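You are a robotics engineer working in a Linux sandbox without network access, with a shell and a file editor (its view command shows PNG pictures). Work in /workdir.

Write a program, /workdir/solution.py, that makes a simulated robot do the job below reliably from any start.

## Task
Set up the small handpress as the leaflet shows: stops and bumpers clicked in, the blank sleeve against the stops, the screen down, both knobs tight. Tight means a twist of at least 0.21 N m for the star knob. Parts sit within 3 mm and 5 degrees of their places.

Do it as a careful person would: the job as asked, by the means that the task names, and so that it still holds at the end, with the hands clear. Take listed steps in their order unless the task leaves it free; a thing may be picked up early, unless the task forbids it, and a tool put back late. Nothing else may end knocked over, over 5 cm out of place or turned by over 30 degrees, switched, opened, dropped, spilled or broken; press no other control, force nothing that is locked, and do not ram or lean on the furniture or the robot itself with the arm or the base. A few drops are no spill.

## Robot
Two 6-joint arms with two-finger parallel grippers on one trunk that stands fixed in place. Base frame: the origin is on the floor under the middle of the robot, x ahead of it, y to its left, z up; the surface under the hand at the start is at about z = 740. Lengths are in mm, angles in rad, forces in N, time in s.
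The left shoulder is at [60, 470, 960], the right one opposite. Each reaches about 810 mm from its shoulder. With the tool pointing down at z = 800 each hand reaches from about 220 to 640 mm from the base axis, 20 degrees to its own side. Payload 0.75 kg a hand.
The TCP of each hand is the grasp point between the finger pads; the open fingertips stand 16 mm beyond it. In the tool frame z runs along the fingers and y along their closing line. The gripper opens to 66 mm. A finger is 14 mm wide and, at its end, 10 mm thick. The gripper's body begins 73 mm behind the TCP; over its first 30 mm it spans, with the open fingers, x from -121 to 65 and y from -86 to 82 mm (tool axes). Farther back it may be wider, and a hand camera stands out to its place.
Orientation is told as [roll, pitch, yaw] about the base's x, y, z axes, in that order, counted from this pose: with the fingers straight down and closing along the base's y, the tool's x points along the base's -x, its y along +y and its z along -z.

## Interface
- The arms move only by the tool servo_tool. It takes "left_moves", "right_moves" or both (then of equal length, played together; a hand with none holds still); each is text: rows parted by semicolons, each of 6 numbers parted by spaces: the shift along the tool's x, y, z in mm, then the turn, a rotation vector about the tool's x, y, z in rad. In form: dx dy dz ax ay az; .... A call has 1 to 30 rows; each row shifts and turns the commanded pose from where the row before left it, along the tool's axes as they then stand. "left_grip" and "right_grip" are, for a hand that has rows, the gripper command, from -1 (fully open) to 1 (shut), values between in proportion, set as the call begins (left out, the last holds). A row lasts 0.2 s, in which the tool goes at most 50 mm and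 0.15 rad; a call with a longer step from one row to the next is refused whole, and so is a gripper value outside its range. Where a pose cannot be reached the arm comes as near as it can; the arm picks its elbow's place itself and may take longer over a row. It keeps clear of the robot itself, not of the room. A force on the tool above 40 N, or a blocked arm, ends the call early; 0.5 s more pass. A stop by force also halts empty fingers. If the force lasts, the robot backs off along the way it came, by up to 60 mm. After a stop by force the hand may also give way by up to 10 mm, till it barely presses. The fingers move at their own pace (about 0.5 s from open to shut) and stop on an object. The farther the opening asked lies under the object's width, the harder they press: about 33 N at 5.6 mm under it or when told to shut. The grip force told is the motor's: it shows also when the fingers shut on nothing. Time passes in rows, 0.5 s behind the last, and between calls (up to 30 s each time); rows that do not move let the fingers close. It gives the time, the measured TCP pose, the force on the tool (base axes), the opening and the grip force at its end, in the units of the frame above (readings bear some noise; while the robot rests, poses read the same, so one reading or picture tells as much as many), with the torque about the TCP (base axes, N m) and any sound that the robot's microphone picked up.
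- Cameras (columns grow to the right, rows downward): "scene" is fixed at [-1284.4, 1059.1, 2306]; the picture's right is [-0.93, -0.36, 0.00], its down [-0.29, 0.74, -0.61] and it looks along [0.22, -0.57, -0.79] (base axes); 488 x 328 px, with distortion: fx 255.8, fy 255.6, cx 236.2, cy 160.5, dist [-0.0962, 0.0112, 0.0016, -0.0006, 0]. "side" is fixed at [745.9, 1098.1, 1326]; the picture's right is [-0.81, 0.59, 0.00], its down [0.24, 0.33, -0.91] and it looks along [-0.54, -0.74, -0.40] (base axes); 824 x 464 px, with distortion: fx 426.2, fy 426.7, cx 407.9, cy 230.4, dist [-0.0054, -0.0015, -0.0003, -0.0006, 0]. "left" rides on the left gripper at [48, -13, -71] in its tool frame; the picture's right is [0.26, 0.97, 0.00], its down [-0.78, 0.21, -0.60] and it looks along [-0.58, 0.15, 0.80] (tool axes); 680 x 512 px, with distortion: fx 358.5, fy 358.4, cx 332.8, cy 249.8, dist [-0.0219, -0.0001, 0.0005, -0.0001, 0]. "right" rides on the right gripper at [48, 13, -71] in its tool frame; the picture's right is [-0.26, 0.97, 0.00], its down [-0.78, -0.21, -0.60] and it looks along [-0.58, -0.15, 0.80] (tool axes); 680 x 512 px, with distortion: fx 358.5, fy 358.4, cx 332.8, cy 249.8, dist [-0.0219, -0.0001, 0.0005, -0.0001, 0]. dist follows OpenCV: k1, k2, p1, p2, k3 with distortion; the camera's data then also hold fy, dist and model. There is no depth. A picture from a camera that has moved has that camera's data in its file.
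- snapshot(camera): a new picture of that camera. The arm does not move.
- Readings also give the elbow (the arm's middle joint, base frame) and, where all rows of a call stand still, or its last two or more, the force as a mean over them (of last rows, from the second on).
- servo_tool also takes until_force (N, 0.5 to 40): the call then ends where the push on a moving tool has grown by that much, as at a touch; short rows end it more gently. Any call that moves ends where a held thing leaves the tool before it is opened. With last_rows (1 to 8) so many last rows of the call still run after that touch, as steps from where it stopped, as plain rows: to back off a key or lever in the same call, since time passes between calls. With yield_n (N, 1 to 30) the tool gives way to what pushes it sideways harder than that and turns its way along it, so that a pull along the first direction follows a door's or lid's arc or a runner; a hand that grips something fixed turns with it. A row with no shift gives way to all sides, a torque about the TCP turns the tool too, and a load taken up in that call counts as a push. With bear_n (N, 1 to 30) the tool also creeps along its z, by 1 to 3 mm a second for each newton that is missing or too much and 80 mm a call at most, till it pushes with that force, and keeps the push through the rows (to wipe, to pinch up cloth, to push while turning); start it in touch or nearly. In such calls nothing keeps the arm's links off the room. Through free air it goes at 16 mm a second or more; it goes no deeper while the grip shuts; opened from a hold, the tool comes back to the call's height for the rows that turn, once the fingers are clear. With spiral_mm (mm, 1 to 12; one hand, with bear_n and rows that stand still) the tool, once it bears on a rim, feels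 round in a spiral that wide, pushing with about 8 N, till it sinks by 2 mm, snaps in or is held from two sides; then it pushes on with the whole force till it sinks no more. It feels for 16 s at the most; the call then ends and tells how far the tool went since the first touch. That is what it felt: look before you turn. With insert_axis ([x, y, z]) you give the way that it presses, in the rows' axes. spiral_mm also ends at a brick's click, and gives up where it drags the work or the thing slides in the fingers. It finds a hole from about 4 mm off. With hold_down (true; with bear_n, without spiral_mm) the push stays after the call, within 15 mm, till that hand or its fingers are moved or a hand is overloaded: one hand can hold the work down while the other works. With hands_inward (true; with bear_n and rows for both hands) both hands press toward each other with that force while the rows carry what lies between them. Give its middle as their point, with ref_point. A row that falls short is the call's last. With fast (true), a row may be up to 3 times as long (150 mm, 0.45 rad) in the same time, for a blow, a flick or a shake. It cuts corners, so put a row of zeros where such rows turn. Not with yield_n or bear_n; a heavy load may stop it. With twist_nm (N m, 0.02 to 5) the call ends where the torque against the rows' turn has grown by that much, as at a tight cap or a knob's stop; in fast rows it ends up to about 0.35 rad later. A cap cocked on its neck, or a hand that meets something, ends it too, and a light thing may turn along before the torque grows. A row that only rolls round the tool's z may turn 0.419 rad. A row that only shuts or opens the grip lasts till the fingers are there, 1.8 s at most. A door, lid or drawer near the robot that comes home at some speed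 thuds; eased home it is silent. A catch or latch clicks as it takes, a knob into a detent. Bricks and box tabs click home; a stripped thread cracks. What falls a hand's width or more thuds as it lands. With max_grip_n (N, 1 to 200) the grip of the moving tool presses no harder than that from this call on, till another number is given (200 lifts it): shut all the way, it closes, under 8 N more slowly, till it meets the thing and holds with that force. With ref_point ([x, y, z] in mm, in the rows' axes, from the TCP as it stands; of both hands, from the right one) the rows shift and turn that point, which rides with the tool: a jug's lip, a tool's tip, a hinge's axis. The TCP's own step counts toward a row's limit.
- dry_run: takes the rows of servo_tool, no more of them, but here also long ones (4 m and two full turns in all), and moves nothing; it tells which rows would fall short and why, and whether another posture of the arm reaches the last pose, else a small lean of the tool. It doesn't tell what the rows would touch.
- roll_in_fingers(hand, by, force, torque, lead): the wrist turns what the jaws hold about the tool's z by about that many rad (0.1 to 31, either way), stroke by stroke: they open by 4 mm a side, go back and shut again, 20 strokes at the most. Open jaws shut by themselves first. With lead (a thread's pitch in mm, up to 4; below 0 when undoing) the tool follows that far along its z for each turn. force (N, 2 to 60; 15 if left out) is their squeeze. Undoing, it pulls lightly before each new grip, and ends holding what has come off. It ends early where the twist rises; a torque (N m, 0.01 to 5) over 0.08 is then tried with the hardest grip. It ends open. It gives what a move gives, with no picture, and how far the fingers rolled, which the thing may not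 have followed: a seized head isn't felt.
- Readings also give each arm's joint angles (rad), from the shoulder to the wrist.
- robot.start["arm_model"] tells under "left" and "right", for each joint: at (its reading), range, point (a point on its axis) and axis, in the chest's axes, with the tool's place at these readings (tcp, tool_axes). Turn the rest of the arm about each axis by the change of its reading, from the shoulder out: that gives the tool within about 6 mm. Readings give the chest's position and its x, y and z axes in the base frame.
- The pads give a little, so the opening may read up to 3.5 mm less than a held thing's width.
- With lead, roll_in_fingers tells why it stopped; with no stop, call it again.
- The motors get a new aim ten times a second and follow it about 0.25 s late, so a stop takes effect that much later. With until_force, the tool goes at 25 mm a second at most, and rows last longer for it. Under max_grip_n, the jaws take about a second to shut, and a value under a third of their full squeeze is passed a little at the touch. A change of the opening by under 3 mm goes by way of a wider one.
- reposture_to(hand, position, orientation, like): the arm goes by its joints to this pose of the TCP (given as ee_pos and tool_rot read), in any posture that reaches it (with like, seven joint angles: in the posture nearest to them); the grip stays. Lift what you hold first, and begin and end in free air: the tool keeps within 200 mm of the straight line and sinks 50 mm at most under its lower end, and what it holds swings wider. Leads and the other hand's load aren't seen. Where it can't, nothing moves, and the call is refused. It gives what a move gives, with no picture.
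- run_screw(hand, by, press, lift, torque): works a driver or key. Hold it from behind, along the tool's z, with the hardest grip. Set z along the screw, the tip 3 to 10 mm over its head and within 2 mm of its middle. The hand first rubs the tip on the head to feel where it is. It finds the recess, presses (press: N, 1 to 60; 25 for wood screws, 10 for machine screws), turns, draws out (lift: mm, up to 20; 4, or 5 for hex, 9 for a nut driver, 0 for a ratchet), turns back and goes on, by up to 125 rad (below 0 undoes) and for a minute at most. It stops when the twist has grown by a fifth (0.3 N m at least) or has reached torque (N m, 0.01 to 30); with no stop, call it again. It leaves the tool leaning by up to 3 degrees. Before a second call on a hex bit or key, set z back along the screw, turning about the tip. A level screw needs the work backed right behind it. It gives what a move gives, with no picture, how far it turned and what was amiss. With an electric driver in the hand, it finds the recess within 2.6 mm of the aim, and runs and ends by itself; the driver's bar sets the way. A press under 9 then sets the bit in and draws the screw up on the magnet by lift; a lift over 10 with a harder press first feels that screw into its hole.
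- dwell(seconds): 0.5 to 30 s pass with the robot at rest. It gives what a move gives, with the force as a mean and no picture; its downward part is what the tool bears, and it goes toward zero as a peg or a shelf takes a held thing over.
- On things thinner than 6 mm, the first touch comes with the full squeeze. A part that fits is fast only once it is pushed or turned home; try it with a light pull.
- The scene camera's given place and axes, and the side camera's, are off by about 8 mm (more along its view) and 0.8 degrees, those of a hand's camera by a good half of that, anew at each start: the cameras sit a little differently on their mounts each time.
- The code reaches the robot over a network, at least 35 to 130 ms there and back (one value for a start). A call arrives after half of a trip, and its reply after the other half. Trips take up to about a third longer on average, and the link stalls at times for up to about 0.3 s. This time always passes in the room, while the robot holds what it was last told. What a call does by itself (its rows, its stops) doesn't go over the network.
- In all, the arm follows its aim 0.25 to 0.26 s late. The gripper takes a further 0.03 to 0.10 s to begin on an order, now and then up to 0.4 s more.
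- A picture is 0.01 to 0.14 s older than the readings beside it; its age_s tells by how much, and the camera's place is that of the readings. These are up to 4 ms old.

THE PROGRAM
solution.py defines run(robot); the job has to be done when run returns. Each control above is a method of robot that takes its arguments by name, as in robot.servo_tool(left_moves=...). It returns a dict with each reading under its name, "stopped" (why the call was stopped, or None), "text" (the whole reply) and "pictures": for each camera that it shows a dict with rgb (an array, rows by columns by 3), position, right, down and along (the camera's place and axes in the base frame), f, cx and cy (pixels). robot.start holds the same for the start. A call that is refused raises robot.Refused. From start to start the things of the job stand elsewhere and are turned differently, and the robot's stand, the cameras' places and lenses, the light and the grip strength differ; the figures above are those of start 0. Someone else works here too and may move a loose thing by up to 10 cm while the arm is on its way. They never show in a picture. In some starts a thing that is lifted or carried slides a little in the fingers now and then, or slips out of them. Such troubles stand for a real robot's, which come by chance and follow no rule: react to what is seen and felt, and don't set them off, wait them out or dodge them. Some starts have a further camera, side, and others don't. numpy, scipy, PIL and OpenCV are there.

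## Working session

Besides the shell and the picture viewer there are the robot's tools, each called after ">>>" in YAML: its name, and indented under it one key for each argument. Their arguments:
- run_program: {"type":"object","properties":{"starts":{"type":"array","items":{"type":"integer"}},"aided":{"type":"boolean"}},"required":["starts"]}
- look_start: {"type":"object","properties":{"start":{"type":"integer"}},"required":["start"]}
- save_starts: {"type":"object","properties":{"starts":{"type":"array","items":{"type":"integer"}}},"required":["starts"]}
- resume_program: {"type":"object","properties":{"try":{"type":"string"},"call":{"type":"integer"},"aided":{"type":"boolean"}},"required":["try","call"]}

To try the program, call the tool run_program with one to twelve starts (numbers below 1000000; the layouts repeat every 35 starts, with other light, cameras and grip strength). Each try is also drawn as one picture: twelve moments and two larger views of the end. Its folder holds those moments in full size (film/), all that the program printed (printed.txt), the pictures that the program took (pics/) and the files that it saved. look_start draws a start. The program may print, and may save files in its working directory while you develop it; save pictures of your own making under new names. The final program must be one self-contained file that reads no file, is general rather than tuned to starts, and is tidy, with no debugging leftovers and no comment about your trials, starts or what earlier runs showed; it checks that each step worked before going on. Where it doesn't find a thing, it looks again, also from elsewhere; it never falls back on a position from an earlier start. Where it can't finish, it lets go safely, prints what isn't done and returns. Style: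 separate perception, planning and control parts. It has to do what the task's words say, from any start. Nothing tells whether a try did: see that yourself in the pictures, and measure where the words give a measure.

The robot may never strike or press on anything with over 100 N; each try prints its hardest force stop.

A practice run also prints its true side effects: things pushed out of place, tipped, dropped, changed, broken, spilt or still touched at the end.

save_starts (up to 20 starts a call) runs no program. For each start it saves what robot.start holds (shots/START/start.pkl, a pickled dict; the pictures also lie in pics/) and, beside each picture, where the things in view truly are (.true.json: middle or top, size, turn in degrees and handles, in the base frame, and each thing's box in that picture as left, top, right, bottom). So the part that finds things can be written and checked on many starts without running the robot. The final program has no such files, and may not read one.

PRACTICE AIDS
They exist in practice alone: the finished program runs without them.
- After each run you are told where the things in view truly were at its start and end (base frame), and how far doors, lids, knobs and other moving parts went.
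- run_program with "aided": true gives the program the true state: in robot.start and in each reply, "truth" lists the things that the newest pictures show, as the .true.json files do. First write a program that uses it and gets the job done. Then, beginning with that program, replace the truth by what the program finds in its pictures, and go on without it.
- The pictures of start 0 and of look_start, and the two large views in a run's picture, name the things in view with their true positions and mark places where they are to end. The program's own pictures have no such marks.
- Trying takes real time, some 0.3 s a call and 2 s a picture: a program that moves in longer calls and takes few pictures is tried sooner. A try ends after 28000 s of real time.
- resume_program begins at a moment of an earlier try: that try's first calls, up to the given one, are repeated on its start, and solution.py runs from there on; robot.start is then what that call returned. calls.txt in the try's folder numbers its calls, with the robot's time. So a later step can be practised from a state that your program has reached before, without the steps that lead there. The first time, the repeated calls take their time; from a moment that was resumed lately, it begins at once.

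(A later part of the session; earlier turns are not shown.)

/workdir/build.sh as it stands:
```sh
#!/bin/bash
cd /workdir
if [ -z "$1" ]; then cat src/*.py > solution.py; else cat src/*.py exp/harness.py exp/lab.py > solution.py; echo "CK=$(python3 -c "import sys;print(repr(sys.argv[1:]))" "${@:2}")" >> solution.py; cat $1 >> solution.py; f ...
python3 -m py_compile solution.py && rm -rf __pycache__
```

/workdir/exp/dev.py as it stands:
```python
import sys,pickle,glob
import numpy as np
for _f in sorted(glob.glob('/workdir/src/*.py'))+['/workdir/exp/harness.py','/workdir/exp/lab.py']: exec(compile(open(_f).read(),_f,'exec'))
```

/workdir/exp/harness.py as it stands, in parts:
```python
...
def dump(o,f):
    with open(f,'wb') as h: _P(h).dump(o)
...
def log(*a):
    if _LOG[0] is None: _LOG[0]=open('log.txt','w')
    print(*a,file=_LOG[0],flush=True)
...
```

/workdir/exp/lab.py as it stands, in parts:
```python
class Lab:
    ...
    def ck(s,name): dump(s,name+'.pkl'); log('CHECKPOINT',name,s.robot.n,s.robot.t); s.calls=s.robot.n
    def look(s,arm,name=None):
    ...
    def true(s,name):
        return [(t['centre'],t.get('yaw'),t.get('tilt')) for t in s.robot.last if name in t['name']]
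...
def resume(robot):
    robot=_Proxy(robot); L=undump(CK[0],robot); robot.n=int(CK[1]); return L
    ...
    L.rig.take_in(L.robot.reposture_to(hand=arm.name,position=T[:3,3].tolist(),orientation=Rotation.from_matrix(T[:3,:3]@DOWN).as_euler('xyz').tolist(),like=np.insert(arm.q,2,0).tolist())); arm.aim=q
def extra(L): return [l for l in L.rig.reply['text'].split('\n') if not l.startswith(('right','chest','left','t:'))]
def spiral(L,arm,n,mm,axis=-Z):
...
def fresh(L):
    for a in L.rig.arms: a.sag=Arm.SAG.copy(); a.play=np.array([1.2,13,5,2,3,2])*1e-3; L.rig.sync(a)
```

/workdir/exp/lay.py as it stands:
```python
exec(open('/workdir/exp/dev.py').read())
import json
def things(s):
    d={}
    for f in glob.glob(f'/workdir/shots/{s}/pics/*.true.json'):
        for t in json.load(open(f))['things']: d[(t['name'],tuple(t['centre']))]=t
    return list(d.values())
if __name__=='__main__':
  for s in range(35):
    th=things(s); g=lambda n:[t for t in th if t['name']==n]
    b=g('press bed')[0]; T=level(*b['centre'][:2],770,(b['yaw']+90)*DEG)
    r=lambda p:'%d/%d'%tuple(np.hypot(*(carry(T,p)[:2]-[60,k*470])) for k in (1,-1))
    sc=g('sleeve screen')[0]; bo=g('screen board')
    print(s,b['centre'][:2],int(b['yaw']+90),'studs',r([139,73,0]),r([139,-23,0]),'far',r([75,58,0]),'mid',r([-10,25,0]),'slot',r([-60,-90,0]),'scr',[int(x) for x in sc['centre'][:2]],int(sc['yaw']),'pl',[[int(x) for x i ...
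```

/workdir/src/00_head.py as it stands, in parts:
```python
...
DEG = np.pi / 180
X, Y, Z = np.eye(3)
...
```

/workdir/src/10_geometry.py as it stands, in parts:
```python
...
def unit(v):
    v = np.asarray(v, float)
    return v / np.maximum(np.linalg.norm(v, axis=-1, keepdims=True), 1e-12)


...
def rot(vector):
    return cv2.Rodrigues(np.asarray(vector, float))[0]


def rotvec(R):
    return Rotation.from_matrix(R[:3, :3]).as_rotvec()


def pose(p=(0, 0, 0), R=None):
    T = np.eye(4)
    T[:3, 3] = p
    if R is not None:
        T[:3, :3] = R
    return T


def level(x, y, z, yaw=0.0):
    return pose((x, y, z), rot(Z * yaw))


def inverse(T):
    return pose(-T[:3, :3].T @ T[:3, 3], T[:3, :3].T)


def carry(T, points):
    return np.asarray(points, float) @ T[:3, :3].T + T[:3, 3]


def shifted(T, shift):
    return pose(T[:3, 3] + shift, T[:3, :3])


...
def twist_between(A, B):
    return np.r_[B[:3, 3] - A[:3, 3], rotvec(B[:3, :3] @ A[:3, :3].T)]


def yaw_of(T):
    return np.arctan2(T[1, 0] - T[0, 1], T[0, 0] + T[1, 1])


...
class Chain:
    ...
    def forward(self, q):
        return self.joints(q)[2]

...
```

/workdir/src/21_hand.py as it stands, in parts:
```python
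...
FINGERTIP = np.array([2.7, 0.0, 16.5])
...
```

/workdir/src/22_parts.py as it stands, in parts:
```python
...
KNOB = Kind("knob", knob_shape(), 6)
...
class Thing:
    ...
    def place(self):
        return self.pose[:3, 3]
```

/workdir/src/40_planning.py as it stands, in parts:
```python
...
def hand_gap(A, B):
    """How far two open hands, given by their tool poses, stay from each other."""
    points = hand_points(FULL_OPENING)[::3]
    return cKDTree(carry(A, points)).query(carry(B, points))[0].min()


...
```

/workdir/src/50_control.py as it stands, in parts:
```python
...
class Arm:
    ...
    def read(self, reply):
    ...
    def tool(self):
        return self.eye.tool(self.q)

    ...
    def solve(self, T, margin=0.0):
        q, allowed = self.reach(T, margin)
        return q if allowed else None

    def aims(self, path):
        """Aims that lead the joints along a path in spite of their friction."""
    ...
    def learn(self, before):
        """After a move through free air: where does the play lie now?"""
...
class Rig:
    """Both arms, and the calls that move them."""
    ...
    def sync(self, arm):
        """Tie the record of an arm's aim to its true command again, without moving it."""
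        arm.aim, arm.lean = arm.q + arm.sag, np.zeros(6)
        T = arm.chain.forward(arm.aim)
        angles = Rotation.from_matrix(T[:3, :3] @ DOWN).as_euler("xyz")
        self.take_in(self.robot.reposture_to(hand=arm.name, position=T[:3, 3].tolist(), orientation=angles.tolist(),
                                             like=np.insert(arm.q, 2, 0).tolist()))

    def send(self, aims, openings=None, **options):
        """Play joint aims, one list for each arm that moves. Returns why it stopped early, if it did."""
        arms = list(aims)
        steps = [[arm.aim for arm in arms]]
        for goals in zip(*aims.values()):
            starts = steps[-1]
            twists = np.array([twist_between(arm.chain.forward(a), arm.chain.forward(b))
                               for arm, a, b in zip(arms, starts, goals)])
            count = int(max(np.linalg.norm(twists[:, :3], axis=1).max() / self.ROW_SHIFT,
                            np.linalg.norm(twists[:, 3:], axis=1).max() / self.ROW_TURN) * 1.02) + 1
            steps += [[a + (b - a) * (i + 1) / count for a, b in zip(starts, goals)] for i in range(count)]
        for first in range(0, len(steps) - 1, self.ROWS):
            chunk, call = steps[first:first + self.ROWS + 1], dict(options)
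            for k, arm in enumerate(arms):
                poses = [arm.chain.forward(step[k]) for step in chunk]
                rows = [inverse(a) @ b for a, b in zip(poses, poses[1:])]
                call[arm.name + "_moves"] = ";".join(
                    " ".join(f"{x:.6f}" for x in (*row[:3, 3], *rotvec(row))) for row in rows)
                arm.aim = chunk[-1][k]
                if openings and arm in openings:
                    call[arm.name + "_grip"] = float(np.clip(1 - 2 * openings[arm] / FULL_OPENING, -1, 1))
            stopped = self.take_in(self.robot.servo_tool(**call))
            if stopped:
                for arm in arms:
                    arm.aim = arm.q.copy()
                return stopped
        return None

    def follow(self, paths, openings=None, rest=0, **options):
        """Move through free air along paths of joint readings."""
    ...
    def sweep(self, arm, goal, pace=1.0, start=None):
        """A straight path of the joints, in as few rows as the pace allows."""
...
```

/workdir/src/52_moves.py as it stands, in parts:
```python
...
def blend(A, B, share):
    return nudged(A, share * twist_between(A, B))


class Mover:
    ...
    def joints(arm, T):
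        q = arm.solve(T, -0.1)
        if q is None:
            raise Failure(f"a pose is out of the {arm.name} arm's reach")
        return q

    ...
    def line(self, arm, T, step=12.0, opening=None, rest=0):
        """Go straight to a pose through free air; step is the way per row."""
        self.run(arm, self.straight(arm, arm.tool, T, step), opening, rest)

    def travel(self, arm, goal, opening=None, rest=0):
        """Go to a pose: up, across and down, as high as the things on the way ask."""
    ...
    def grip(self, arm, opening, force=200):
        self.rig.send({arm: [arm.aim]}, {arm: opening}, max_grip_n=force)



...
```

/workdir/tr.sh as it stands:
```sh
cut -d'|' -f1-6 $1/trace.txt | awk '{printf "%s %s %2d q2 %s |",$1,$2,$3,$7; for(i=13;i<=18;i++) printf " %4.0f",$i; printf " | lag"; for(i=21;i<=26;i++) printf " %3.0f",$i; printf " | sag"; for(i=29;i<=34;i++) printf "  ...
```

```bash
cd /workdir && cat runs/032_start1/log.txt; head -5 runs/032_start1/calls.txt; tail -3 runs/032_start1/calls.txt
```

```text
left [(20, None), (25, None), (30, None), (35, None), (40, None), (45, (np.int64(-10), np.int64(10))), (50, (np.int64(-20), np.int64(20))), (55, (np.int64(-25), np.int64(25)))]
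right [(20, (np.int64(-40), np.int64(40))), (25, (np.int64(-50), np.int64(50))), (30, (np.int64(-55), np.int64(55))), (35, (np.int64(-60), np.int64(60))), (40, (np.int64(-60), np.int64(60))), (45, (np.int64(-65), np.int64(65))), (50, (np.int64(-65), np.int64(65))), (55, (np.int64(-65), np.int64(65)))]
 fit  knob [0.26 1.   0.02 0.15 0.19 0.01] 0.69 71
picked knob right tilt 40.0 err 1.7 1.3 open 30.5 32.7 [-0.36 -0.14  0.19]
 inhand [-1.34 -0.29 -0.95 -0.44 -0.96 -0.06] 0.58 47 open 30.5
  view dist 275
 fit over knob [ 0.36 -0.22 -0.75 -0.37 -0.03 -0.08] 0.48 119
  tap 0 0 [0. 0.] [-0.22  0.68] [-1.55 -1.25 -0.14] [-2.34 -1.61 -0.14] [-1.4  0.7  5. ]
  tap 1 4 [0. 0.] [1.18 0.23] [ 0.8  -1.57  0.53] [ 0.46 -2.43  0.3 ] [2.6 1.  4.6]
  tap 2 1 [0. 0.] [1.18 1.34] [ 0.05 -1.29  0.38] [-0.24 -1.6   0.42] [2.6 2.6 2.8]
  tap 3 1 [0.   0.25] [0.01 1.82] [-0.33 -0.38 -1.05] [-2.6 -2.   4.7]
seek True [138.67 -23.38  40.45  -1.     0.12  89.9 ] F [-2.6 -2.   4.7] open 29.9 t 253  
[([556.0, -71.0, 822.0], 158.0, 0)] []
CHECKPOINT l 189 252.6
turn 25 [138.61 -23.96  40.53  -0.8    0.24  65.22] F [ 8.4  5.1 -0.5] open 29.9 t 254  
[([555.0, -71.0, 822.0], 134.0, 0)] [-0.1   0.23  0.07] []
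turn 50 [138.53 -24.13  40.69  -0.54   0.54  39.95] F [ 8.7  5.7 -2.5] open 29.9 t 256  
[([555.0, -71.0, 822.0], 108.0, 0)] [0.03 0.08 0.05] []
turn 75 [138.1  -24.23  40.7   -0.28   0.79  15.05] F [-1.9 -2.4  1.7] open 29.9 t 258  
[([555.0, -71.0, 821.0], 84.0, 0)] [-0.01  0.09  0.05] []
turn 100 [137.33 -24.58  40.51  -0.11   1.46 -10.44] F [-5.6 -6.1  4.4] open 29.8 t 260  
[([556.0, -71.0, 821.0], 59.0, 0)] [-0.01 -0.16  0.08] []
CHECKPOINT m 197 259.6
lift [136.66 -25.36  40.4    0.02   2.17 -10.78] F [ 7.9  7.8 -6.1] open 29.8 t 261  
[([555.0, -71.0, 821.0], 59.0, 0)] [-0.32 -0.02 -0.09] []
1 1.8 s servo_tool
2 1.9 s snapshot
3 2.0 s snapshot
4 4.6 s servo_tool
5 4.6 s snapshot
197 259.6 s snapshot
198 260.9 s servo_tool
199 260.9 s snapshot
```

```bash
cd /workdir && cat > exp/lay2.py <<'E'
__name__='x'
exec(open('/workdir/exp/lay.py').read())
for s in range(35):
    th=things(s); b=[t for t in th if t['name']=='press bed'][0]; T=level(*b['centre'][:2],770,(b['yaw']+90)*DEG); T0=T
    T=shifted(T,[-46 if b['centre'][0]>450 else 0,0,0]); r=lambda p:min(np.hypot(*(carry(T,p)[:2]-[60,k*470])) for k in (1,-1))
    print(s,'%d,%d,%d'%(*b['centre'][:2],b['yaw']+90),'%d %d'%(r([139,73,0]),r([139,-23,0])),end=' | ' if s%4<3 else '\n')
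E
python3 exp/lay2.py
cat > exp/t18.py <<'E'
def kn(L): return [x for x in L.true('knob') if x[0][2]>790]
def run(robot):
    L=resume(robot); rig=L.rig; m=L.m; arm=L.arm; t=arm.held
    c=t.place.copy(); g=L.g.tool; arm.held=None; a0=L.hd+60*DEG; yaw=yaw_of(arm.tool@inverse(g)); z=c[2]
    at=lambda a: level(c[0],c[1],z,a)@g
    def arc(a,b,step): return [m.joints(arm,at(x)) for x in np.linspace(a,b,int(abs(a-b)/step)+2)[1:]]
    for n in range(30):
        m.grip(arm,44); start=yaw+120*DEG if yaw+120*DEG<L.hd+70*DEG else yaw+60*DEG
        rig.follow({arm:arc(yaw,start,.135)},rest=1); e0=twist_between(at(start),arm.tool)
        rig.send({arm:[arm.aim]},{arm:28}); K=arm.tool@inverse(g); y=arm.tool[:3,1]; d0=(K[:3,3]-c)@y; c+=.5*d0*y; w=arm.opening,arm.squeeze; tq=arm.torque[2]
        end=start-(120*DEG if start>L.hd+45*DEG else 60*DEG)
        rig.send({arm:arm.aims(arc(start,end,.135))}); K=arm.tool@inverse(g); y=arm.tool[:3,1]; d1=(K[:3,3]-c)@y; c+=.5*d1*y; yaw=yaw_of(K); lag=(yaw-end)/DEG
        z-=(start-yaw)/(2*np.pi)*1.0
        L.look(arm); log(n,'t %.0f'%robot.t,'%.0f..%.0f'%((start-L.hd)/DEG,(end-L.hd)/DEG),e0[:3],'d %.1f %.1f'%(d0,d1),'lag %.1f'%lag,w,arm.opening,arm.squeeze,'tq',tq,arm.torque[2],arm.force,kn(L),extra(L))
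        if n%3==2: L.yaw=yaw; L.c=c; L.z=z; L.ck('n%d'%n)
        if kn(L)[0][0][2]<=815 or lag>3 or arm.opening>31.8: break
    L.yaw=yaw; L.c=c; L.z=z; L.ck('o'); L.look(arm,'end')
E
./build.sh exp/t18.py /workdir/runs/032_start1/m.pkl 197
```

```text
0 435,9,0 644 687 | 1 472,-50,0 674 642 | 2 522,100,0 629 680 | 3 472,-50,0 674 642
4 472,-100,0 671 612 | 5 472,0,0 642 674 | 6 472,0,0 642 674 | 7 472,-50,0 674 642
8 522,-50,0 712 682 | 9 522,0,0 682 712 | 10 472,50,0 612 671 | 11 472,0,0 642 674
12 520,-28,186 454 526 | 13 472,0,0 642 674 | 14 472,0,0 642 674 | 15 522,-50,0 712 682
16 472,0,0 642 674 | 17 472,-100,0 671 612 | 18 545,3,180 500 535 | 19 472,50,0 612 671
20 472,0,0 642 674 | 21 522,0,0 682 712 | 22 472,-50,0 674 642 | 23 472,100,0 585 639
24 522,-50,0 712 682 | 25 472,0,0 642 674 | 26 472,0,0 642 674 | 27 472,0,0 642 674
28 472,0,0 642 674 | 29 472,50,0 612 671 | 30 472,50,0 612 671 | 31 472,50,0 612 671
32 472,-100,0 671 612 | 33 472,-50,0 674 642 | 34 472,0,0 642 674 | 
```

>>> resume_program:
  try: "032_start1"
  call: 197
  aided: true

```text
start 1: the program crashed; ended at 260 s after 1 calls; force stops 0; side effects: none; picture: runs/033_start1/film.png
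truly, at the start (base frame, mm): press bed middle [472.0, -50.0, 761.0], turned -90.0 degrees; glass platen middle [461.0, 158.0, 762.0], turned -94.0 degrees; blank sleeve middle [475.0, -467.0, 759.0], turned -1.0 degrees; sleeve screen middle [468.0, 363.0, 768.0], turned 86.0 degrees; clamp jaw middle [540.0, -375.0, 752.0], turned 178.0 degrees; clamp jaw middle [506.0, -544.0, 744.0], turned -5.0 degrees; small squeegee middle [601.0, -357.0, 787.0], turned -91.0 degrees; register stop middle [360.0, -308.0, 754.0], turned -96.0 degrees; register stop middle [437.0, -306.0, 754.0], turned -152.0 degrees; register stop middle [412.0, -207.0, 746.0], turned 36.0 degrees; screen bumper middle [497.0, -265.0, 761.0], turned -91.0 degrees; screen bumper middle [520.0, -224.0, 747.0], turned 47.0 degrees; star knob middle [415.0, -339.0, 759.0], turned 147.0 degrees; star knob middle [391.0, -392.0, 759.0], turned -91.0 degrees; screen board middle [467.0, 255.0, 749.0], turned -94.0 degrees; screen hinge middle [614.0, -25.0, 775.0], turned to -0.0 degrees (shut 0.0, open 65.0)
truly, at the end (base frame, mm): press bed middle [417.0, -44.0, 761.0], turned -91.0 degrees; glass platen middle [461.0, 158.0, 762.0], turned -94.0 degrees; blank sleeve middle [475.0, -467.0, 759.0], turned -1.0 degrees; sleeve screen middle [413.0, -19.0, 783.0], turned -92.0 degrees; clamp jaw middle [540.0, -375.0, 752.0], turned 178.0 degrees; clamp jaw middle [559.0, -71.0, 797.0], turned -91.0 degrees; small squeegee middle [601.0, -357.0, 787.0], turned -91.0 degrees; register stop middle [437.0, -306.0, 754.0], turned -152.0 degrees; register stop middle [412.0, -207.0, 746.0], turned 36.0 degrees; star knob middle [555.0, -71.0, 821.0], turned 48.0 degrees; screen hinge middle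 [560.0, -23.0, 775.0], turned to -0.0 degrees (shut 0.0, open 65.0); leaflet middle [797.0, -33.0, 873.0], turned -87.0 degrees; green t-shirt middle [498.0, 587.0, 766.0]; fittings board middle [476.0, -370.0, 754.0], turned -91.0 degrees; screen board middle [467.0, 255.0, 749.0], turned -94.0 degrees
truly, parts that move: screen hinge turns from 0 (shut) to 65 (open) degrees: -0 at the start, -0 to -0 on the way, -0 at the end
Traceback (most recent call last):
  File "solution.py", line 1498, in run
    rig.follow({arm:arc(yaw,start,.135)},rest=1); e0=twist_between(at(start),arm.tool)
                    ~~~^^^^^^^^^^^^^^^^
  File "solution.py", line 1495, in arc
    def arc(a,b,step): return [m.joints(arm,at(x)) for x in np.linspace(a,b,int(abs(a-b)/step)+2)[1:]]
                               ~~~~~~~~^^^^^^^^^^^
  File "solution.py", line 1163, in joints
    raise Failure(f"a pose is out of the {arm.name} arm's reach")
<run_path>.Failure: a pose is out of the right arm's reach
```

```bash
cd /workdir && cat runs/033_start1/log.txt
```

```text
cat: runs/033_start1/log.txt: No such file or directory
```

```bash
cd /workdir && sed -i 's/if yaw+120\*DEG<L.hd+70\*DEG else/if yaw+120*DEG<L.hd+62*DEG else/; s/end=start-(120\*DEG if start>L.hd+45\*DEG else 60\*DEG)/end=L.hd-60*DEG/' exp/t18.py && ./build.sh exp/t18.py /workdir/runs/032_start1/m.pkl 197
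```

```text
(no output)
```

>>> resume_program:
  try: "032_start1"
  call: 197
  aided: true

```text
start 1: the program crashed; ended at 266 s after 5 calls; force stops 0; side effects: sp knob0 is still touched; picture: runs/034_start1/film.png
truly, at the start (base frame, mm): press bed middle [472.0, -50.0, 761.0], turned -90.0 degrees; glass platen middle [461.0, 158.0, 762.0], turned -94.0 degrees; blank sleeve middle [475.0, -467.0, 759.0], turned -1.0 degrees; sleeve screen middle [468.0, 363.0, 768.0], turned 86.0 degrees; clamp jaw middle [540.0, -375.0, 752.0], turned 178.0 degrees; clamp jaw middle [506.0, -544.0, 744.0], turned -5.0 degrees; small squeegee middle [601.0, -357.0, 787.0], turned -91.0 degrees; register stop middle [360.0, -308.0, 754.0], turned -96.0 degrees; register stop middle [437.0, -306.0, 754.0], turned -152.0 degrees; register stop middle [412.0, -207.0, 746.0], turned 36.0 degrees; screen bumper middle [497.0, -265.0, 761.0], turned -91.0 degrees; screen bumper middle [520.0, -224.0, 747.0], turned 47.0 degrees; star knob middle [415.0, -339.0, 759.0], turned 147.0 degrees; star knob middle [391.0, -392.0, 759.0], turned -91.0 degrees; screen board middle [467.0, 255.0, 749.0], turned -94.0 degrees; screen hinge middle [614.0, -25.0, 775.0], turned to -0.0 degrees (shut 0.0, open 65.0)
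truly, at the end (base frame, mm): press bed middle [417.0, -44.0, 761.0], turned -91.0 degrees; glass platen middle [461.0, 158.0, 762.0], turned -94.0 degrees; blank sleeve middle [475.0, -467.0, 759.0], turned -1.0 degrees; sleeve screen middle [413.0, -19.0, 783.0], turned -92.0 degrees; clamp jaw middle [540.0, -375.0, 752.0], turned 178.0 degrees; clamp jaw middle [559.0, -71.0, 797.0], turned -91.0 degrees; small squeegee middle [601.0, -357.0, 787.0], turned -91.0 degrees; screen bumper middle [520.0, -224.0, 747.0], turned 47.0 degrees; star knob middle [555.0, -71.0, 821.0], turned -22.0 degrees; star knob middle [391.0, -392.0, 759.0], turned -91.0 degrees; screen hinge middle [560.0, -23.0, 775.0], turned to -0.0 degrees (shut 0.0, open 65.0); leaflet middle [797.0, -33.0, 873.0], turned -87.0 degrees; green t-shirt middle [498.0, 587.0, 766.0]; fittings board middle [476.0, -370.0, 754.0], turned -91.0 degrees; screen board middle [467.0, 255.0, 749.0], turned -94.0 degrees
truly, parts that move: screen hinge turns from 0 (shut) to 65 (open) degrees: -0 at the start, -0 to -0 on the way, -0 at the end
Traceback (most recent call last):
  File "solution.py", line 1503, in run
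    L.look(arm); log(n,'t %.0f'%robot.t,'%.0f..%.0f'%((start-L.hd)/DEG,(end-L.hd)/DEG),e0[:3],'d %.1f %.1f'%(d0,d1),'lag %.1f'%lag,w,arm.opening,arm.squeeze,'tq',tq,arm.torque[2],arm.force,kn(L),extra(L))
                       ~~~~~~~~^~~~~~~~
TypeError: must be real number, not function
```

```bash
cd /workdir && cat runs/034_start1/log.txt
```

```text
cat: runs/034_start1/log.txt: No such file or directory
```

```bash
cd /workdir && sed -i "s/'t %.0f'%robot.t/'t %.0f'%L.robot.t/" exp/t18.py && ./build.sh exp/t18.py /workdir/runs/032_start1/m.pkl 197
```

```text
(no output)
```

>>> resume_program:
  try: "032_start1"
  call: 197
  aided: true

```text
start 1: the program ran to its end; ended at 558 s after 151 calls; force stops 0; side effects: sp knob0 is still touched; picture: runs/035_start1/film.png
truly, at the start (base frame, mm): press bed middle [472.0, -50.0, 761.0], turned -90.0 degrees; glass platen middle [461.0, 158.0, 762.0], turned -94.0 degrees; blank sleeve middle [475.0, -467.0, 759.0], turned -1.0 degrees; sleeve screen middle [468.0, 363.0, 768.0], turned 86.0 degrees; clamp jaw middle [540.0, -375.0, 752.0], turned 178.0 degrees; clamp jaw middle [506.0, -544.0, 744.0], turned -5.0 degrees; small squeegee middle [601.0, -357.0, 787.0], turned -91.0 degrees; register stop middle [360.0, -308.0, 754.0], turned -96.0 degrees; register stop middle [437.0, -306.0, 754.0], turned -152.0 degrees; register stop middle [412.0, -207.0, 746.0], turned 36.0 degrees; screen bumper middle [497.0, -265.0, 761.0], turned -91.0 degrees; screen bumper middle [520.0, -224.0, 747.0], turned 47.0 degrees; star knob middle [415.0, -339.0, 759.0], turned 147.0 degrees; star knob middle [391.0, -392.0, 759.0], turned -91.0 degrees; screen board middle [467.0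, 255.0, 749.0], turned -94.0 degrees; screen hinge middle [614.0, -25.0, 775.0], turned to -0.0 degrees (shut 0.0, open 65.0)
truly, at the end (base frame, mm): press bed middle [416.0, -46.0, 761.0], turned -92.0 degrees; glass platen middle [461.0, 158.0, 762.0], turned -94.0 degrees; blank sleeve middle [475.0, -467.0, 759.0], turned -1.0 degrees; sleeve screen middle [412.0, -21.0, 786.0], turned -93.0 degrees; clamp jaw middle [540.0, -375.0, 752.0], turned 178.0 degrees; clamp jaw middle [557.0, -74.0, 796.0], turned -91.0 degrees; small squeegee middle [601.0, -357.0, 787.0], turned -91.0 degrees; screen bumper middle [520.0, -224.0, 747.0], turned 47.0 degrees; star knob middle [554.0, -74.0, 816.0], turned 108.0 degrees; star knob middle [391.0, -392.0, 759.0], turned -91.0 degrees; screen hinge middle [559.0, -26.0, 775.0], turned to -0.0 degrees (shut 0.0, open 65.0); leaflet middle [797.0, -33.0, 873.0], turned -87.0 degrees; fittings board middle [476.0, -370.0, 754.0], turned -91.0 degrees; green t-shirt middle [498.0, 587.0, 766.0]; screen board middle [467.0, 255.0, 749.0], turned -94.0 degrees
truly, parts that move: screen hinge turns from 0 (shut) to 65 (open) degrees: -0 at the start, -0 to 0.5 on the way, -0 at the end
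```

```bash
cd /workdir && cat runs/035_start1/log.txt
```

```text
0 t 266 9..-60 [-1.02 -0.01  2.27] d 0.6 1.1 lag 0.1 (30.8, 13.2) 30.8 13.1 tq -0.06 0.07 [-4.  -4.2  0. ] [([555.0, -71.0, 821.0], -22.0, 0)] []
1 t 276 60..-60 [-1.33  0.01  2.94] d -0.1 0.3 lag -0.2 (30.8, 12.6) 30.7 12.4 tq -0.15 0.11 [-5.3 -7.4  1.2] [([555.0, -71.0, 821.0], -144.0, 0)] []
2 t 286 60..-60 [1.69 1.26 0.4 ] d -0.3 0.1 lag -0.3 (30.5, 12.4) 30.4 11.9 tq 0.05 0.08 [-5.1 -6.5  0.4] [([555.0, -71.0, 821.0], 92.0, 0)] []
CHECKPOINT n2 212 286.3
3 t 296 60..-60 [2.   1.56 4.15] d -0.1 -0.7 lag -0.1 (30.3, 9.6) 30.5 9.7 tq 0.14 0.13 [-7.1 -8.1  3.6] [([555.0, -72.0, 820.0], -33.0, 0)] []
4 t 306 60..-60 [1.32 1.75 2.64] d 0.0 -1.5 lag -0.4 (30.2, 11.1) 30.2 11.9 tq -0.12 0.08 [-4.8 -6.1  2.6] [([555.0, -72.0, 820.0], -156.0, 0)] []
5 t 316 60..-60 [-0.46  0.69  1.38] d 0.4 -0.7 lag -0.3 (30.3, 10.0) 30.3 9.4 tq -0.1 0.08 [-5.  -5.6  0.6] [([555.0, -72.0, 819.0], 84.0, 0)] []
CHECKPOINT n5 227 316.1
6 t 326 60..-60 [-0.74  0.04  2.82] d 0.2 -0.4 lag 0.0 (30.4, 9.2) 30.4 9.6 tq 0.11 0.06 [-6.  -5.6  1.7] [([554.0, -72.0, 819.0], -36.0, 0)] []
7 t 336 60..-60 [-0.67  0.84  0.91] d 0.2 -0.4 lag -0.1 (30.5, 9.6) 30.1 10.0 tq -0.13 0.08 [-2.4 -4.7  1. ] [([554.0, -73.0, 819.0], -155.0, 0)] []
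8 t 346 60..-60 [-0.26  0.73  1.16] d 0.1 0.1 lag -0.3 (30.3, 9.1) 30.3 9.2 tq 0.0 0.07 [-6.2 -7.   2.9] [([554.0, -73.0, 818.0], 84.0, 0)] []
CHECKPOINT n8 242 345.5
9 t 356 60..-60 [0.43 1.01 1.11] d -0.3 -0.0 lag -0.2 (29.9, 11.4) 29.9 11.2 tq -0.11 0.08 [-4.6 -5.5  0.9] [([554.0, -73.0, 818.0], -37.0, 0)] []
10 t 366 60..-60 [-0.01 -0.42  0.82] d 0.1 -0.2 lag -0.1 (30.3, 9.4) 30.3 9.7 tq 0.06 0.12 [-8.5 -7.   3. ] [([554.0, -73.0, 818.0], -156.0, 0)] []
11 t 376 60..-60 [-0.27  0.54 -0.25] d -0.0 -0.4 lag -0.1 (30.5, 9.5) 30.5 9.4 tq 0.11 0.06 [-5.4 -5.6  0.7] [([554.0, -73.0, 817.0], 84.0, 0)] []
CHECKPOINT n11 257 375.5
12 t 386 60..-60 [-1.29 -0.56  0.12] d -0.1 -0.2 lag -0.6 (30.2, 11.4) 30.2 12.5 tq -0.12 0.08 [-8.7 -8.7 -0.2] [([554.0, -73.0, 817.0], -36.0, 0)] []
13 t 395 59..-60 [1.76 1.06 1.93] d -0.7 0.0 lag 0.0 (30.2, 9.5) 30.2 9.4 tq -0.11 0.06 [-3.1 -2.8 -0.6] [([555.0, -73.0, 817.0], -157.0, 0)] []
14 t 405 60..-60 [1.84 1.27 0.67] d -0.3 0.1 lag -0.0 (30.3, 9.6) 30.3 9.7 tq -0.1 0.12 [-4.6 -5.   1.2] [([555.0, -73.0, 817.0], 84.0, 0)] []
CHECKPOINT n14 272 405.1
15 t 415 60..-60 [1.66 0.76 1.5 ] d -0.1 0.1 lag -0.1 (30.2, 10.0) 30.2 9.9 tq -0.08 0.13 [-6.  -5.7  0.6] [([555.0, -73.0, 816.0], -36.0, 0)] []
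16 t 425 60..-60 [-0.12 -0.3  -0.29] d 0.2 -0.1 lag -0.2 (30.0, 10.1) 30.0 9.4 tq 0.01 0.09 [-5.7 -4.9 -0.2] [([555.0, -73.0, 816.0], -156.0, 0)] []
17 t 435 60..-60 [ 0.   -0.52  0.81] d 0.0 -0.2 lag 0.8 (30.2, 11.9) 30.2 12.4 tq -0.01 0.3 [-3.4 -5.5 -0.2] [([555.0, -73.0, 816.0], 119.0, 0)] []
CHECKPOINT n17 287 434.8
18 t 445 61..-60 [ 0.93  0.32 -0.09] d -0.0 -0.1 lag 1.3 (30.5, 11.8) 30.5 12.0 tq -0.07 0.38 [-4.3 -6.   0.8] [([555.0, -73.0, 816.0], 118.0, 0)] []
19 t 455 61..-60 [-0.54  0.73  0.82] d 0.2 -0.1 lag 1.2 (30.3, 12.3) 30.4 12.3 tq -0.14 0.29 [-4.6 -5.5  1.1] [([555.0, -73.0, 816.0], 116.0, 0)] []
20 t 465 61..-60 [-0.64  0.63  0.88] d 0.1 -0.3 lag 1.1 (30.5, 11.5) 30.6 12.1 tq -0.12 0.27 [-5.1 -6.3  0.3] [([555.0, -73.0, 816.0], 115.0, 0)] []
CHECKPOINT n20 302 465.2
21 t 476 61..-60 [-0.72 -1.02 -0.46] d 0.3 -0.4 lag 0.7 (30.2, 9.6) 30.3 11.1 tq 0.06 0.25 [-5.6 -6.1  0.6] [([554.0, -73.0, 816.0], 114.0, 0)] []
22 t 486 61..-60 [-0.96 -1.31  0.06] d 0.1 -0.5 lag 0.1 (30.2, 12.4) 30.2 12.6 tq -0.18 0.23 [-5.3 -6.5 -0.1] [([554.0, -74.0, 816.0], 113.0, 0)] []
23 t 496 60..-60 [0.61 0.98 0.29] d -0.1 -0.1 lag 0.6 (30.1, 9.3) 30.4 12.4 tq -0.01 0.22 [-4.1 -6.9 -0.2] [([554.0, -73.0, 816.0], 112.0, 0)] []
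CHECKPOINT n23 317 496.2
24 t 507 61..-60 [-1.76  0.27 -1.87] d 0.5 -0.7 lag 0.4 (30.4, 11.7) 30.5 12.6 tq -0.02 0.19 [-4.8 -5.4  0.9] [([554.0, -74.0, 816.0], 112.0, 0)] []
25 t 517 60..-60 [-0.18 -0.74 -0.73] d 0.1 -0.5 lag 0.4 (29.9, 12.3) 30.4 12.5 tq -0.25 0.15 [-3.2 -3.8 -0.2] [([554.0, -74.0, 816.0], 111.0, 0)] []
26 t 527 60..-60 [-0.43  0.85  0.85] d 0.3 -0.0 lag 0.4 (30.4, 12.2) 30.4 12.7 tq -0.07 0.17 [-4.  -5.   1.1] [([554.0, -74.0, 816.0], 110.0, 0)] []
CHECKPOINT n26 332 526.6
27 t 537 60..-60 [ 0.46 -0.06  0.55] d -0.2 -0.2 lag 0.7 (30.4, 12.7) 30.4 12.7 tq -0.02 0.13 [-4.4 -5.7 -0.4] [([554.0, -74.0, 816.0], 110.0, 0)] []
28 t 547 61..-60 [ 0.16 -0.57 -0.72] d -0.2 -0.1 lag 0.7 (30.5, 12.0) 30.6 12.8 tq 0.03 0.09 [-3.2 -5.6  0.6] [([554.0, -74.0, 816.0], 109.0, 0)] []
29 t 557 61..-60 [-0.38  1.18  0.58] d -0.1 -0.1 lag 0.4 (30.7, 12.9) 30.6 13.4 tq 0.1 0.13 [-4.9 -5.2  0.7] [([554.0, -74.0, 816.0], 108.0, 0)] []
CHECKPOINT n29 347 557.4
CHECKPOINT o 347 557.4
```

```bash
cd /workdir && cat > exp/t19.py <<'E'
def kn(L): return [x for x in L.true('knob') if x[0][2]>790]
def run(robot):
    L=resume(robot); rig=L.rig; m=L.m; arm=L.arm; c=L.c; g=L.g.tool; z=L.z
    at=lambda a: level(c[0],c[1],z,a)@g
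    def arc(a,b,step): return [m.joints(arm,at(x)) for x in np.linspace(a,b,int(abs(a-b)/step)+2)[1:]]
    yaw=lambda: yaw_of(arm.tool@inverse(g))
    def stroke(grip,a,b,step,fast=False,**o):
        m.grip(arm,44); rig.follow({arm:arc(yaw(),L.hd+a*DEG,.135)},rest=1); e0=twist_between(at(L.hd+a*DEG),arm.tool)
        rig.send({arm:[arm.aim]},{arm:grip}); w=arm.opening,arm.squeeze; tq=arm.torque[2]; t=L.robot.t
        st=rig.send({arm:arm.aims(arc(L.hd+a*DEG,L.hd+b*DEG,step))},**o); ex=extra(L)
        L.look(arm); log(grip,o,'t %.1f'%(L.robot.t-t),'to %.1f'%((yaw()-L.hd)/DEG),e0[:3],w,arm.opening,'tq',tq,arm.torque[2],kn(L),ex); return st
    stroke(0,60,-60,.135,twist_nm=.15)
    stroke(28,60,-60,.135,twist_nm=.1)
    stroke(28,60,-60,.135,twist_nm=.15)
    stroke(28,40,-40,.135,twist_nm=.15)
    stroke(0,20,-20,.02,twist_nm=.35)
    stroke(0,20,-20,.02,twist_nm=.35)
    stroke(0,20,-20,.02,twist_nm=.6)
    stroke(0,30,-30,.05)
    stroke(0,30,-30,.05)
    m.grip(arm,50); m.line(arm,shifted(arm.tool,30*Z))
E
./build.sh exp/t19.py /workdir/runs/035_start1/n14.pkl 272
```

```text
(no output)
```

>>> resume_program:
  try: "035_start1"
  call: 272
  aided: true

```text
start 1: the program ran to its end; ended at 489 s after 47 calls; force stops 0; side effects: none; picture: runs/036_start1/film.png
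truly, at the start (base frame, mm): press bed middle [472.0, -50.0, 761.0], turned -90.0 degrees; glass platen middle [461.0, 158.0, 762.0], turned -94.0 degrees; blank sleeve middle [475.0, -467.0, 759.0], turned -1.0 degrees; sleeve screen middle [468.0, 363.0, 768.0], turned 86.0 degrees; clamp jaw middle [540.0, -375.0, 752.0], turned 178.0 degrees; clamp jaw middle [506.0, -544.0, 744.0], turned -5.0 degrees; small squeegee middle [601.0, -357.0, 787.0], turned -91.0 degrees; register stop middle [360.0, -308.0, 754.0], turned -96.0 degrees; register stop middle [437.0, -306.0, 754.0], turned -152.0 degrees; register stop middle [412.0, -207.0, 746.0], turned 36.0 degrees; screen bumper middle [497.0, -265.0, 761.0], turned -91.0 degrees; screen bumper middle [520.0, -224.0, 747.0], turned 47.0 degrees; star knob middle [415.0, -339.0, 759.0], turned 147.0 degrees; star knob middle [391.0, -392.0, 759.0], turned -91.0 degrees; screen board middle [467.0, 255.0, 749.0], turned -94.0 degrees; screen hinge middle [614.0, -25.0, 775.0], turned to -0.0 degrees (shut 0.0, open 65.0)
truly, at the end (base frame, mm): press bed middle [415.0, -47.0, 761.0], turned -93.0 degrees; glass platen middle [461.0, 158.0, 762.0], turned -94.0 degrees; blank sleeve middle [475.0, -467.0, 759.0], turned -1.0 degrees; sleeve screen middle [411.0, -22.0, 786.0], turned -93.0 degrees; clamp jaw middle [540.0, -375.0, 752.0], turned 178.0 degrees; clamp jaw middle [556.0, -78.0, 796.0], turned -92.0 degrees; small squeegee middle [601.0, -357.0, 787.0], turned -91.0 degrees; star knob middle [553.0, -77.0, 816.0], turned 91.0 degrees; star knob middle [391.0, -392.0, 759.0], turned -91.0 degrees; screen hinge middle [558.0, -29.0, 775.0], turned to -0.0 degrees (shut 0.0, open 65.0);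 leaflet middle [797.0, -33.0, 873.0], turned -87.0 degrees; green t-shirt middle [498.0, 587.0, 766.0]; fittings board middle [476.0, -370.0, 754.0], turned -91.0 degrees; screen board middle [467.0, 255.0, 749.0], turned -94.0 degrees
truly, parts that move: screen hinge turns from 0 (shut) to 65 (open) degrees: -0 at the start, -0 to 0.8 on the way, -0 at the end
```

```bash
cd /workdir && cat runs/036_start1/log.txt
```

```text
0 {'twist_nm': 0.15} t 5.2 to -59.9 [0.46 0.2  1.01] (29.9, 33.2) 29.9 tq -0.11 0.13 [([554.0, -73.0, 816.0], -37.0, 0)] []
28 {'twist_nm': 0.1} t 4.6 to -59.8 [0.7  0.14 0.54] (30.2, 9.4) 30.2 tq -0.13 0.13 [([554.0, -73.0, 816.0], -156.0, 0)] []
28 {'twist_nm': 0.15} t 5.7 to -22.7 [-0.35  0.08  0.18] (30.1, 9.1) 30.6 tq -0.04 -0.07 [([554.0, -73.0, 816.0], 127.0, 0)] ['stopped in row 13 (right hand): the torque grew by the amount asked; the commanded pose is now the measured one']
28 {'twist_nm': 0.15} t 2.8 to -39.7 [ 2.7   1.58 16.8 ] (27.5, 0.1) 28.0 tq 0.1 0.0 [([554.0, -73.0, 816.0], 127.0, 0)] []
0 {'twist_nm': 0.35} t 5.8 to 0.5 [0.45 1.68 4.67] (29.7, 32.9) 29.6 tq -0.09 -0.29 [([554.0, -73.0, 816.0], 114.0, 0)] ['stopped in row 20 (right hand): the torque grew by the amount asked; the commanded pose is now the measured one']
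0 {'twist_nm': 0.35} t 1.3 to 17.9 [2.06 1.62 5.37] (27.6, 32.9) 0.3 tq -0.01 -0.04 [([555.0, -73.0, 816.0], 114.0, 0)] ['stopped in row 4 (right hand): the held thing left the tool; the commanded pose is now the measured one']
0 {'twist_nm': 0.6} t 5.4 to 1.6 [ 3.1  -0.16  3.67] (29.9, 33.1) 0.0 tq -0.06 -0.01 [([554.0, -73.0, 816.0], 113.0, 0)] ['stopped in row 18 (right hand): the held thing left the tool; the commanded pose is now the measured one']
0 {} t 4.8 to -26.4 [ 1.02 -0.08  1.79] (29.6, 32.8) 0.0 tq 0.03 -0.09 [([553.0, -76.0, 816.0], 91.0, 0)] ['stopped in row 21 (right hand): the held thing left the tool; the commanded pose is now the measured one']
0 {} t 2.9 to 1.5 [ 0.37 -1.57  1.54] (30.3, 33.3) 0.0 tq -0.11 0.0 [([553.0, -77.0, 816.0], 91.0, 0)] ['stopped in row 12 (right hand): the held thing left the tool; the commanded pose is now the measured one']
```

```bash
cd /workdir && bash tr.sh runs/036_start1 | sed -n 9,30p | cut -c1-170
```

```text
283 r  1 q2 0.76 |    1    4  -11   -1   11    1 | lag   2  -5 -22  -3   9   1 | sag  -1 -22 -13  -1   1   4 | play  0  9  1  2  2  2
284 r 17 q2 0.74 | -387   11  -17 1428   14 -2941 | lag  -1 -14  -9  -2  -2  -1 | sag  -1 -22 -13  -1   1   4 | play  0  9  1  2  2  2
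285 r  1 q2 0.74 |    0   -0   -0   -2    0    1 | lag  -1 -14  -9  -0  -2  -2 | sag  -1 -22 -11  -1  -0   3 | play  0  9  1  2  1  2
286 r 16 q2 1.27 |  290 -269  533 -1342 -660 2417 | lag 100 252 -537 -87 652 524 | sag  -1 -22 -11  -1  -0   3 | play  0  9  1  2  1  2 ['stopped in row 13 (right hand): 
288 r  1 q2 1.28 |   -1   -0    1    5   -1  -12 | lag   1   0  -1  -5   1  12 | sag  -1 -22 -11  -1  -0   3 | play  0  9  1  2  1  2
289 r 10 q2 1.11 | -251   59 -167 1369  280 -2236 | lag   1  12 -10  -7  -3  15 | sag  -1 -22 -11  -1  -0   3 | play  0  9  1  2  1  2
290 r  1 q2 1.11 |    0    1   -2   -0    4   -4 | lag   1  11  -8  -7  -7  20 | sag  -0  -5 -11  -3  -2   7 | play  0 10  0  1  1  1
291 r 11 q2 1.12 |  306    6   16 -1496  -30 2593 | lag   5  22 -22  10  19  -1 | sag  -0  -5 -11  -3  -2   7 | play  0 10  0  1  1  1
293 r  1 q2 1.12 |    4    2   -4   -0    5   -1 | lag   2  19 -18  10  14  -0 | sag  -0  -5 -11  -3  -2   7 | play  0 10  0  1  1  1
294 r  9 q2 1.30 | -238  -86  179 1369 -295 -2195 | lag  -2  11 -12 -12   2  18 | sag  -0  -5 -11  -3  -2   7 | play  0 10  0  1  1  1
295 r  1 q2 1.29 |   -1    2   -7   -6    8    3 | lag  -1   9  -5  -6  -6  15 | sag  -1  -5 -11  -6  -2  11 | play  0 10  0  0  1  0
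296 r 35 q2 1.35 |   87  -30   61 -619 -163  895 | lag  85  38 -65 -604 156 907 | sag  -1  -5 -11  -6  -2  11 | play  0 10  0  0  1  0 ['stopped in row 20 (right hand): t
298 r  1 q2 1.35 |   -2    0   -1   19    1  -26 | lag   2  -0   1 -19  -1  26 | sag  -1  -5 -11  -6  -2  11 | play  0 10  0  0  1  0
299 r  4 q2 1.29 |  -83   28  -59  584  152 -847 | lag  -4  10  -6   7   5  -2 | sag  -1  -5 -11  -6  -2  11 | play  0 10  0  0  1  0
300 r  1 q2 1.28 |    0    1   -7    5    6    5 | lag  -4   9   1   2  -2  -7 | sag  -2  -4  -9  -1   0   6 | play  0 11  0  1  1  1
301 r 35 q2 1.29 |   14   -8    9  -25  -31   53 | lag 155  19  -6 -1182  30 1718 | sag  -2  -4  -9  -1   0   6 | play  0 11  0  1  1  1 ['stopped in row 4 (right hand): 
303 r  1 q2 1.29 |   -0    0   -1    2    2   -1 | lag   0  -0   1  -2  -2   1 | sag  -2  -4  -9  -1   0   6 | play  0 11  0  1  1  1
304 r  2 q2 1.29 |  -22   13   -7   38   34  -70 | lag   3   7   1  -6  -4   5 | sag  -2  -4  -9  -1   0   6 | play  0 11  0  1  1  1
305 r  1 q2 1.28 |    2    1   -1    8    7  -13 | lag   0   6   2 -13 -12  19 | sag  -0  -4  -6  -3  -2   6 | play  0 11  0  0  1  1
306 r 35 q2 1.34 |   81  -37   57 -530 -175  798 | lag  94  42 -51 -700 159 1005 | sag  -0  -4  -6  -3  -2   6 | play  0 11  0  0  1  1 ['stopped in row 18 (right hand): 
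308 r  1 q2 1.34 |    2   -0   -0    1    0   -1 | lag  -2   0   0  -1  -0   1 | sag  -0  -4  -6  -3  -2   6 | play  0 11  0  0  1  1
309 r  5 q2 1.22 | -118   71 -121  612  302 -1007 | lag  -0  11  -8   0   5  -4 | sag  -0  -4  -6  -3  -2   6 | play  0 11  0  0  1  1
```

```bash
cd /workdir
python3 - <<'E'
p='/workdir/src/50_control.py'; s=open(p).read()
s=s.replace("arm.aim = arm.q.copy()\n                return stopped","arm.aim, arm.lean, arm.astray = arm.q + arm.sag, np.zeros(6), True\n                return stopped")
s=s.replace("arm.aim, arm.lean = arm.q + arm.sag, np.zeros(6)\n        T","arm.aim, arm.lean, arm.astray = arm.q + arm.sag, np.zeros(6), False\n        T")
open(p,'w').write(s)
E
cat > exp/t20.py <<'E'
def facing(p,d,roll):
    z=unit(d); x=unit(-Z-(-Z@z)*z); return pose(p,np.c_[x,np.cross(z,x),z]@rot(Z*roll))
def dry(L,arm,T):
    A=arm.chain.forward(arm.aim); B=arm.chain.forward(arm.solve(T)+arm.sag); rows=[inverse(blend(A,B,i/10))@blend(A,B,(i+1)/10) for i in range(10)]
    r=L.robot.dry_run(**{arm.name+'_moves':';'.join(' '.join('%.5f'%x for x in (*r[:3,3],*rotvec(r))) for r in rows)}); log(r['text'][:500])
def run(robot):
    L=resume(robot); rig=L.rig; m=L.m; fresh(L); l,r=rig.arms; V=[]; P=np.array([380,0,1000.])
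    m.travel(r,facing(P-40*Y,Y,0),66)
    for d,dist,rolls in ((-Y,150,(0,)),(-Y-X*.1-1.2*Z,190,(0,1.57,3.0,-1.57))):
        T=facing(P-110*Y*(dist>150),d,0); T=shifted(T,-(T@l.eye.mount)[:3,2]*dist)
        m.travel(l,T,66,rest=1)
        for roll in rolls:
            q=r.solve(facing(P-40*Y,Y,roll)); log(roll,q)
            if q is None: continue
            rig.follow({r:rig.sweep(r,q)},rest=2); V.append((rig.look(l),r.tool)); log(hand_gap(l.tool,r.tool))
    dump(V,'hand.pkl')
    m.travel(l,facing(P+120*Y,-Y,0),66); rig.follow({r:rig.sweep(r,r.solve(facing(P-16*Y,Y,1.57)))},{r:8},rest=1)
    m.line(l,facing(P+60*Y,-Y,0),opening=40,rest=1); dry(L,l,facing(P+14*Y,-Y,0))
    for y in (40,25,18,14):
        m.line(l,facing(P+y*Y,-Y,0),6,rest=2); log(y,carry(inverse(r.tool),carry(l.tool,FINGERTIP)),l.aim-l.q,extra(L))
    L.look(l,'meet'); L.look(r,'meet')
E
./build.sh exp/t20.py /workdir/runs/021_start1/j.pkl 145
```

```text
(no output)
```

>>> resume_program:
  try: "021_start1"
  call: 145
  aided: true

```text
start 1: the program crashed; ended at 204 s after 5 calls; force stops 0; side effects: none; picture: runs/037_start1/film.png
truly, at the start (base frame, mm): press bed middle [472.0, -50.0, 761.0], turned -90.0 degrees; glass platen middle [461.0, 158.0, 762.0], turned -94.0 degrees; blank sleeve middle [475.0, -467.0, 759.0], turned -1.0 degrees; sleeve screen middle [468.0, 363.0, 768.0], turned 86.0 degrees; clamp jaw middle [540.0, -375.0, 752.0], turned 178.0 degrees; clamp jaw middle [506.0, -544.0, 744.0], turned -5.0 degrees; small squeegee middle [601.0, -357.0, 787.0], turned -91.0 degrees; register stop middle [360.0, -308.0, 754.0], turned -96.0 degrees; register stop middle [437.0, -306.0, 754.0], turned -152.0 degrees; register stop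 middle [412.0, -207.0, 746.0], turned 36.0 degrees; screen bumper middle [497.0, -265.0, 761.0], turned -91.0 degrees; screen bumper middle [520.0, -224.0, 747.0], turned 47.0 degrees; star knob middle [415.0, -339.0, 759.0], turned 147.0 degrees; star knob middle [391.0, -392.0, 759.0], turned -91.0 degrees; screen board middle [467.0, 255.0, 749.0], turned -94.0 degrees; screen hinge middle [614.0, -25.0, 775.0], turned to -0.0 degrees (shut 0.0, open 65.0)
truly, at the end (base frame, mm): press bed middle [418.0, -44.0, 761.0], turned -91.0 degrees; glass platen middle [461.0, 158.0, 762.0], turned -94.0 degrees; blank sleeve middle [475.0, -467.0, 759.0], turned -1.0 degrees; sleeve screen middle [413.0, -19.0, 783.0], turned -92.0 degrees; clamp jaw middle [540.0, -375.0, 752.0], turned 178.0 degrees; clamp jaw middle [559.0, -71.0, 797.0], turned -91.0 degrees; small squeegee middle [601.0, -357.0, 787.0], turned -91.0 degrees; register stop middle [437.0, -306.0, 754.0], turned -152.0 degrees; register stop middle [412.0, -207.0, 746.0], turned 36.0 degrees; screen hinge middle [560.0, -22.0, 775.0], turned to -0.0 degrees (shut 0.0, open 65.0); leaflet middle [797.0, -33.0, 873.0], turned -87.0 degrees; screen board middle [467.0, 255.0, 749.0], turned -94.0 degrees; fittings board middle [476.0, -370.0, 754.0], turned -91.0 degrees
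truly, parts that move: screen hinge turns from 0 (shut) to 65 (open) degrees: -0 at the start, -0 to -0 on the way, -0 at the end
Traceback (most recent call last):
  File "solution.py", line 1504, in run
    rig.follow({r:rig.sweep(r,q)},rest=2); V.append((rig.look(l),r.tool)); log(hand_gap(l.tool,r.tool))
    ~~~~~~~~~~^^^^^^^^^^^^^^^^^^^^^^^^^^^
  File "solution.py", line 1098, in follow
    stopped = self.send(aims, openings, **options)
  File "solution.py", line 1349, in f
    q0={arm:arm.q for arm in aims}; r=send(rig,aims,*a,**k)
                                      ~~~~^^^^^^^^^^^^^^^^^
  File "solution.py", line 1086, in send
    stopped = self.take_in(self.robot.servo_tool(**call))
                           ~~~~~~~~~~~~~~~~~~~~~^^^^^^^^
  File "solution.py", line 1300, in f
    s.n+=1; r=getattr(s._r,k)(**a); s.note(r); return r
              ~~~~~~~~~~~~~~~^^^^^
Refused: row 1 steps farther than a row can; nothing moved
```

```bash
cd /workdir && cat runs/037_start1/log.txt; ls runs/037_start1 runs/037_start1/pics
```

```text
0 [ 0.59  0.42  1.91  2.11  1.16 -2.4 ]
runs/037_start1:
calls.txt
film
film.png
log.txt
pics
printed.txt
solution.py
trace.txt

runs/037_start1/pics:
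176_left.json
176_left.png
```

```bash
cd /workdir && cut -c1-420 runs/037_start1/trace.txt; tail -8 runs/037_start1/calls.txt
```

```text
148 r 24 q  0.69  0.98  0.73 -0.05  1.19  0.76 | dq   -0.2   -4.9  -14.8    7.3   38.8   -3.3 | lag -104.8 -592.4 1185.6 2164.0  -29.0 -3161.0 | sag    0.0  -19.0   -7.0    2.0    0.0    0.0 | play    1.2   13.0    5.0    2.0    3.0    2.0 | []
149 l 23 q  0.49  0.54  2.15  1.97  1.35 -2.74 | dq -357.1 -259.9 1169.6 2020.1  422.1 -2791.0 | lag   -5.7   -2.4    0.4    2.9    9.8   -2.2 | sag    0.0  -19.0   -7.0    2.0    0.0    0.0 | play    1.2   13.0    5.0    2.0    3.0    2.0 | []
142 192.1 s servo_tool
143 192.8 s servo_tool
144 194.2 s servo_tool
145 194.9 s snapshot
146 195.7 s reposture_to
147 196.5 s reposture_to
148 198.0 s servo_tool
149 203.4 s servo_tool
```

```bash
cd /workdir && python3 - <<'E'
p='/workdir/src/50_control.py'; s=open(p).read()
s=s.replace('''        stopped = self.send(aims, openings, **options)
        if not stopped:
            for arm in paths:
                arm.learn(before[arm])
        return stopped
''','''        stopped = self.send(aims, openings, **options)
        for arm, path in paths.items():
            if not stopped and np.abs(arm.q - path[-1]).max() > 0.04:
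                stopped = self.send({arm: [arm.aim] * 3})
            if np.abs(arm.q - path[-1]).max() > 0.07:
                stopped, arm.astray = stopped or "held back", True
            if not stopped:
                arm.learn(before[arm])
        return stopped
''')
open(p,'w').write(s)
import re
for p in ('exp/harness.py','exp/lab.py'):
    s=open(p).read(); s=s.replace("l.startswith(('right','chest','left','t:'))","l.startswith(('right_','chest','left_','t:'))"); open(p,'w').write(s)
E
sed -i 's/    m.travel(r,facing(P-40\*Y,Y,0),66)/    m.park(l); m.travel(r,facing(P-40*Y,Y,0),66)/' exp/t20.py; ./build.sh exp/t20.py /workdir/runs/021_start1/j.pkl 145
```

```text
(no output)
```

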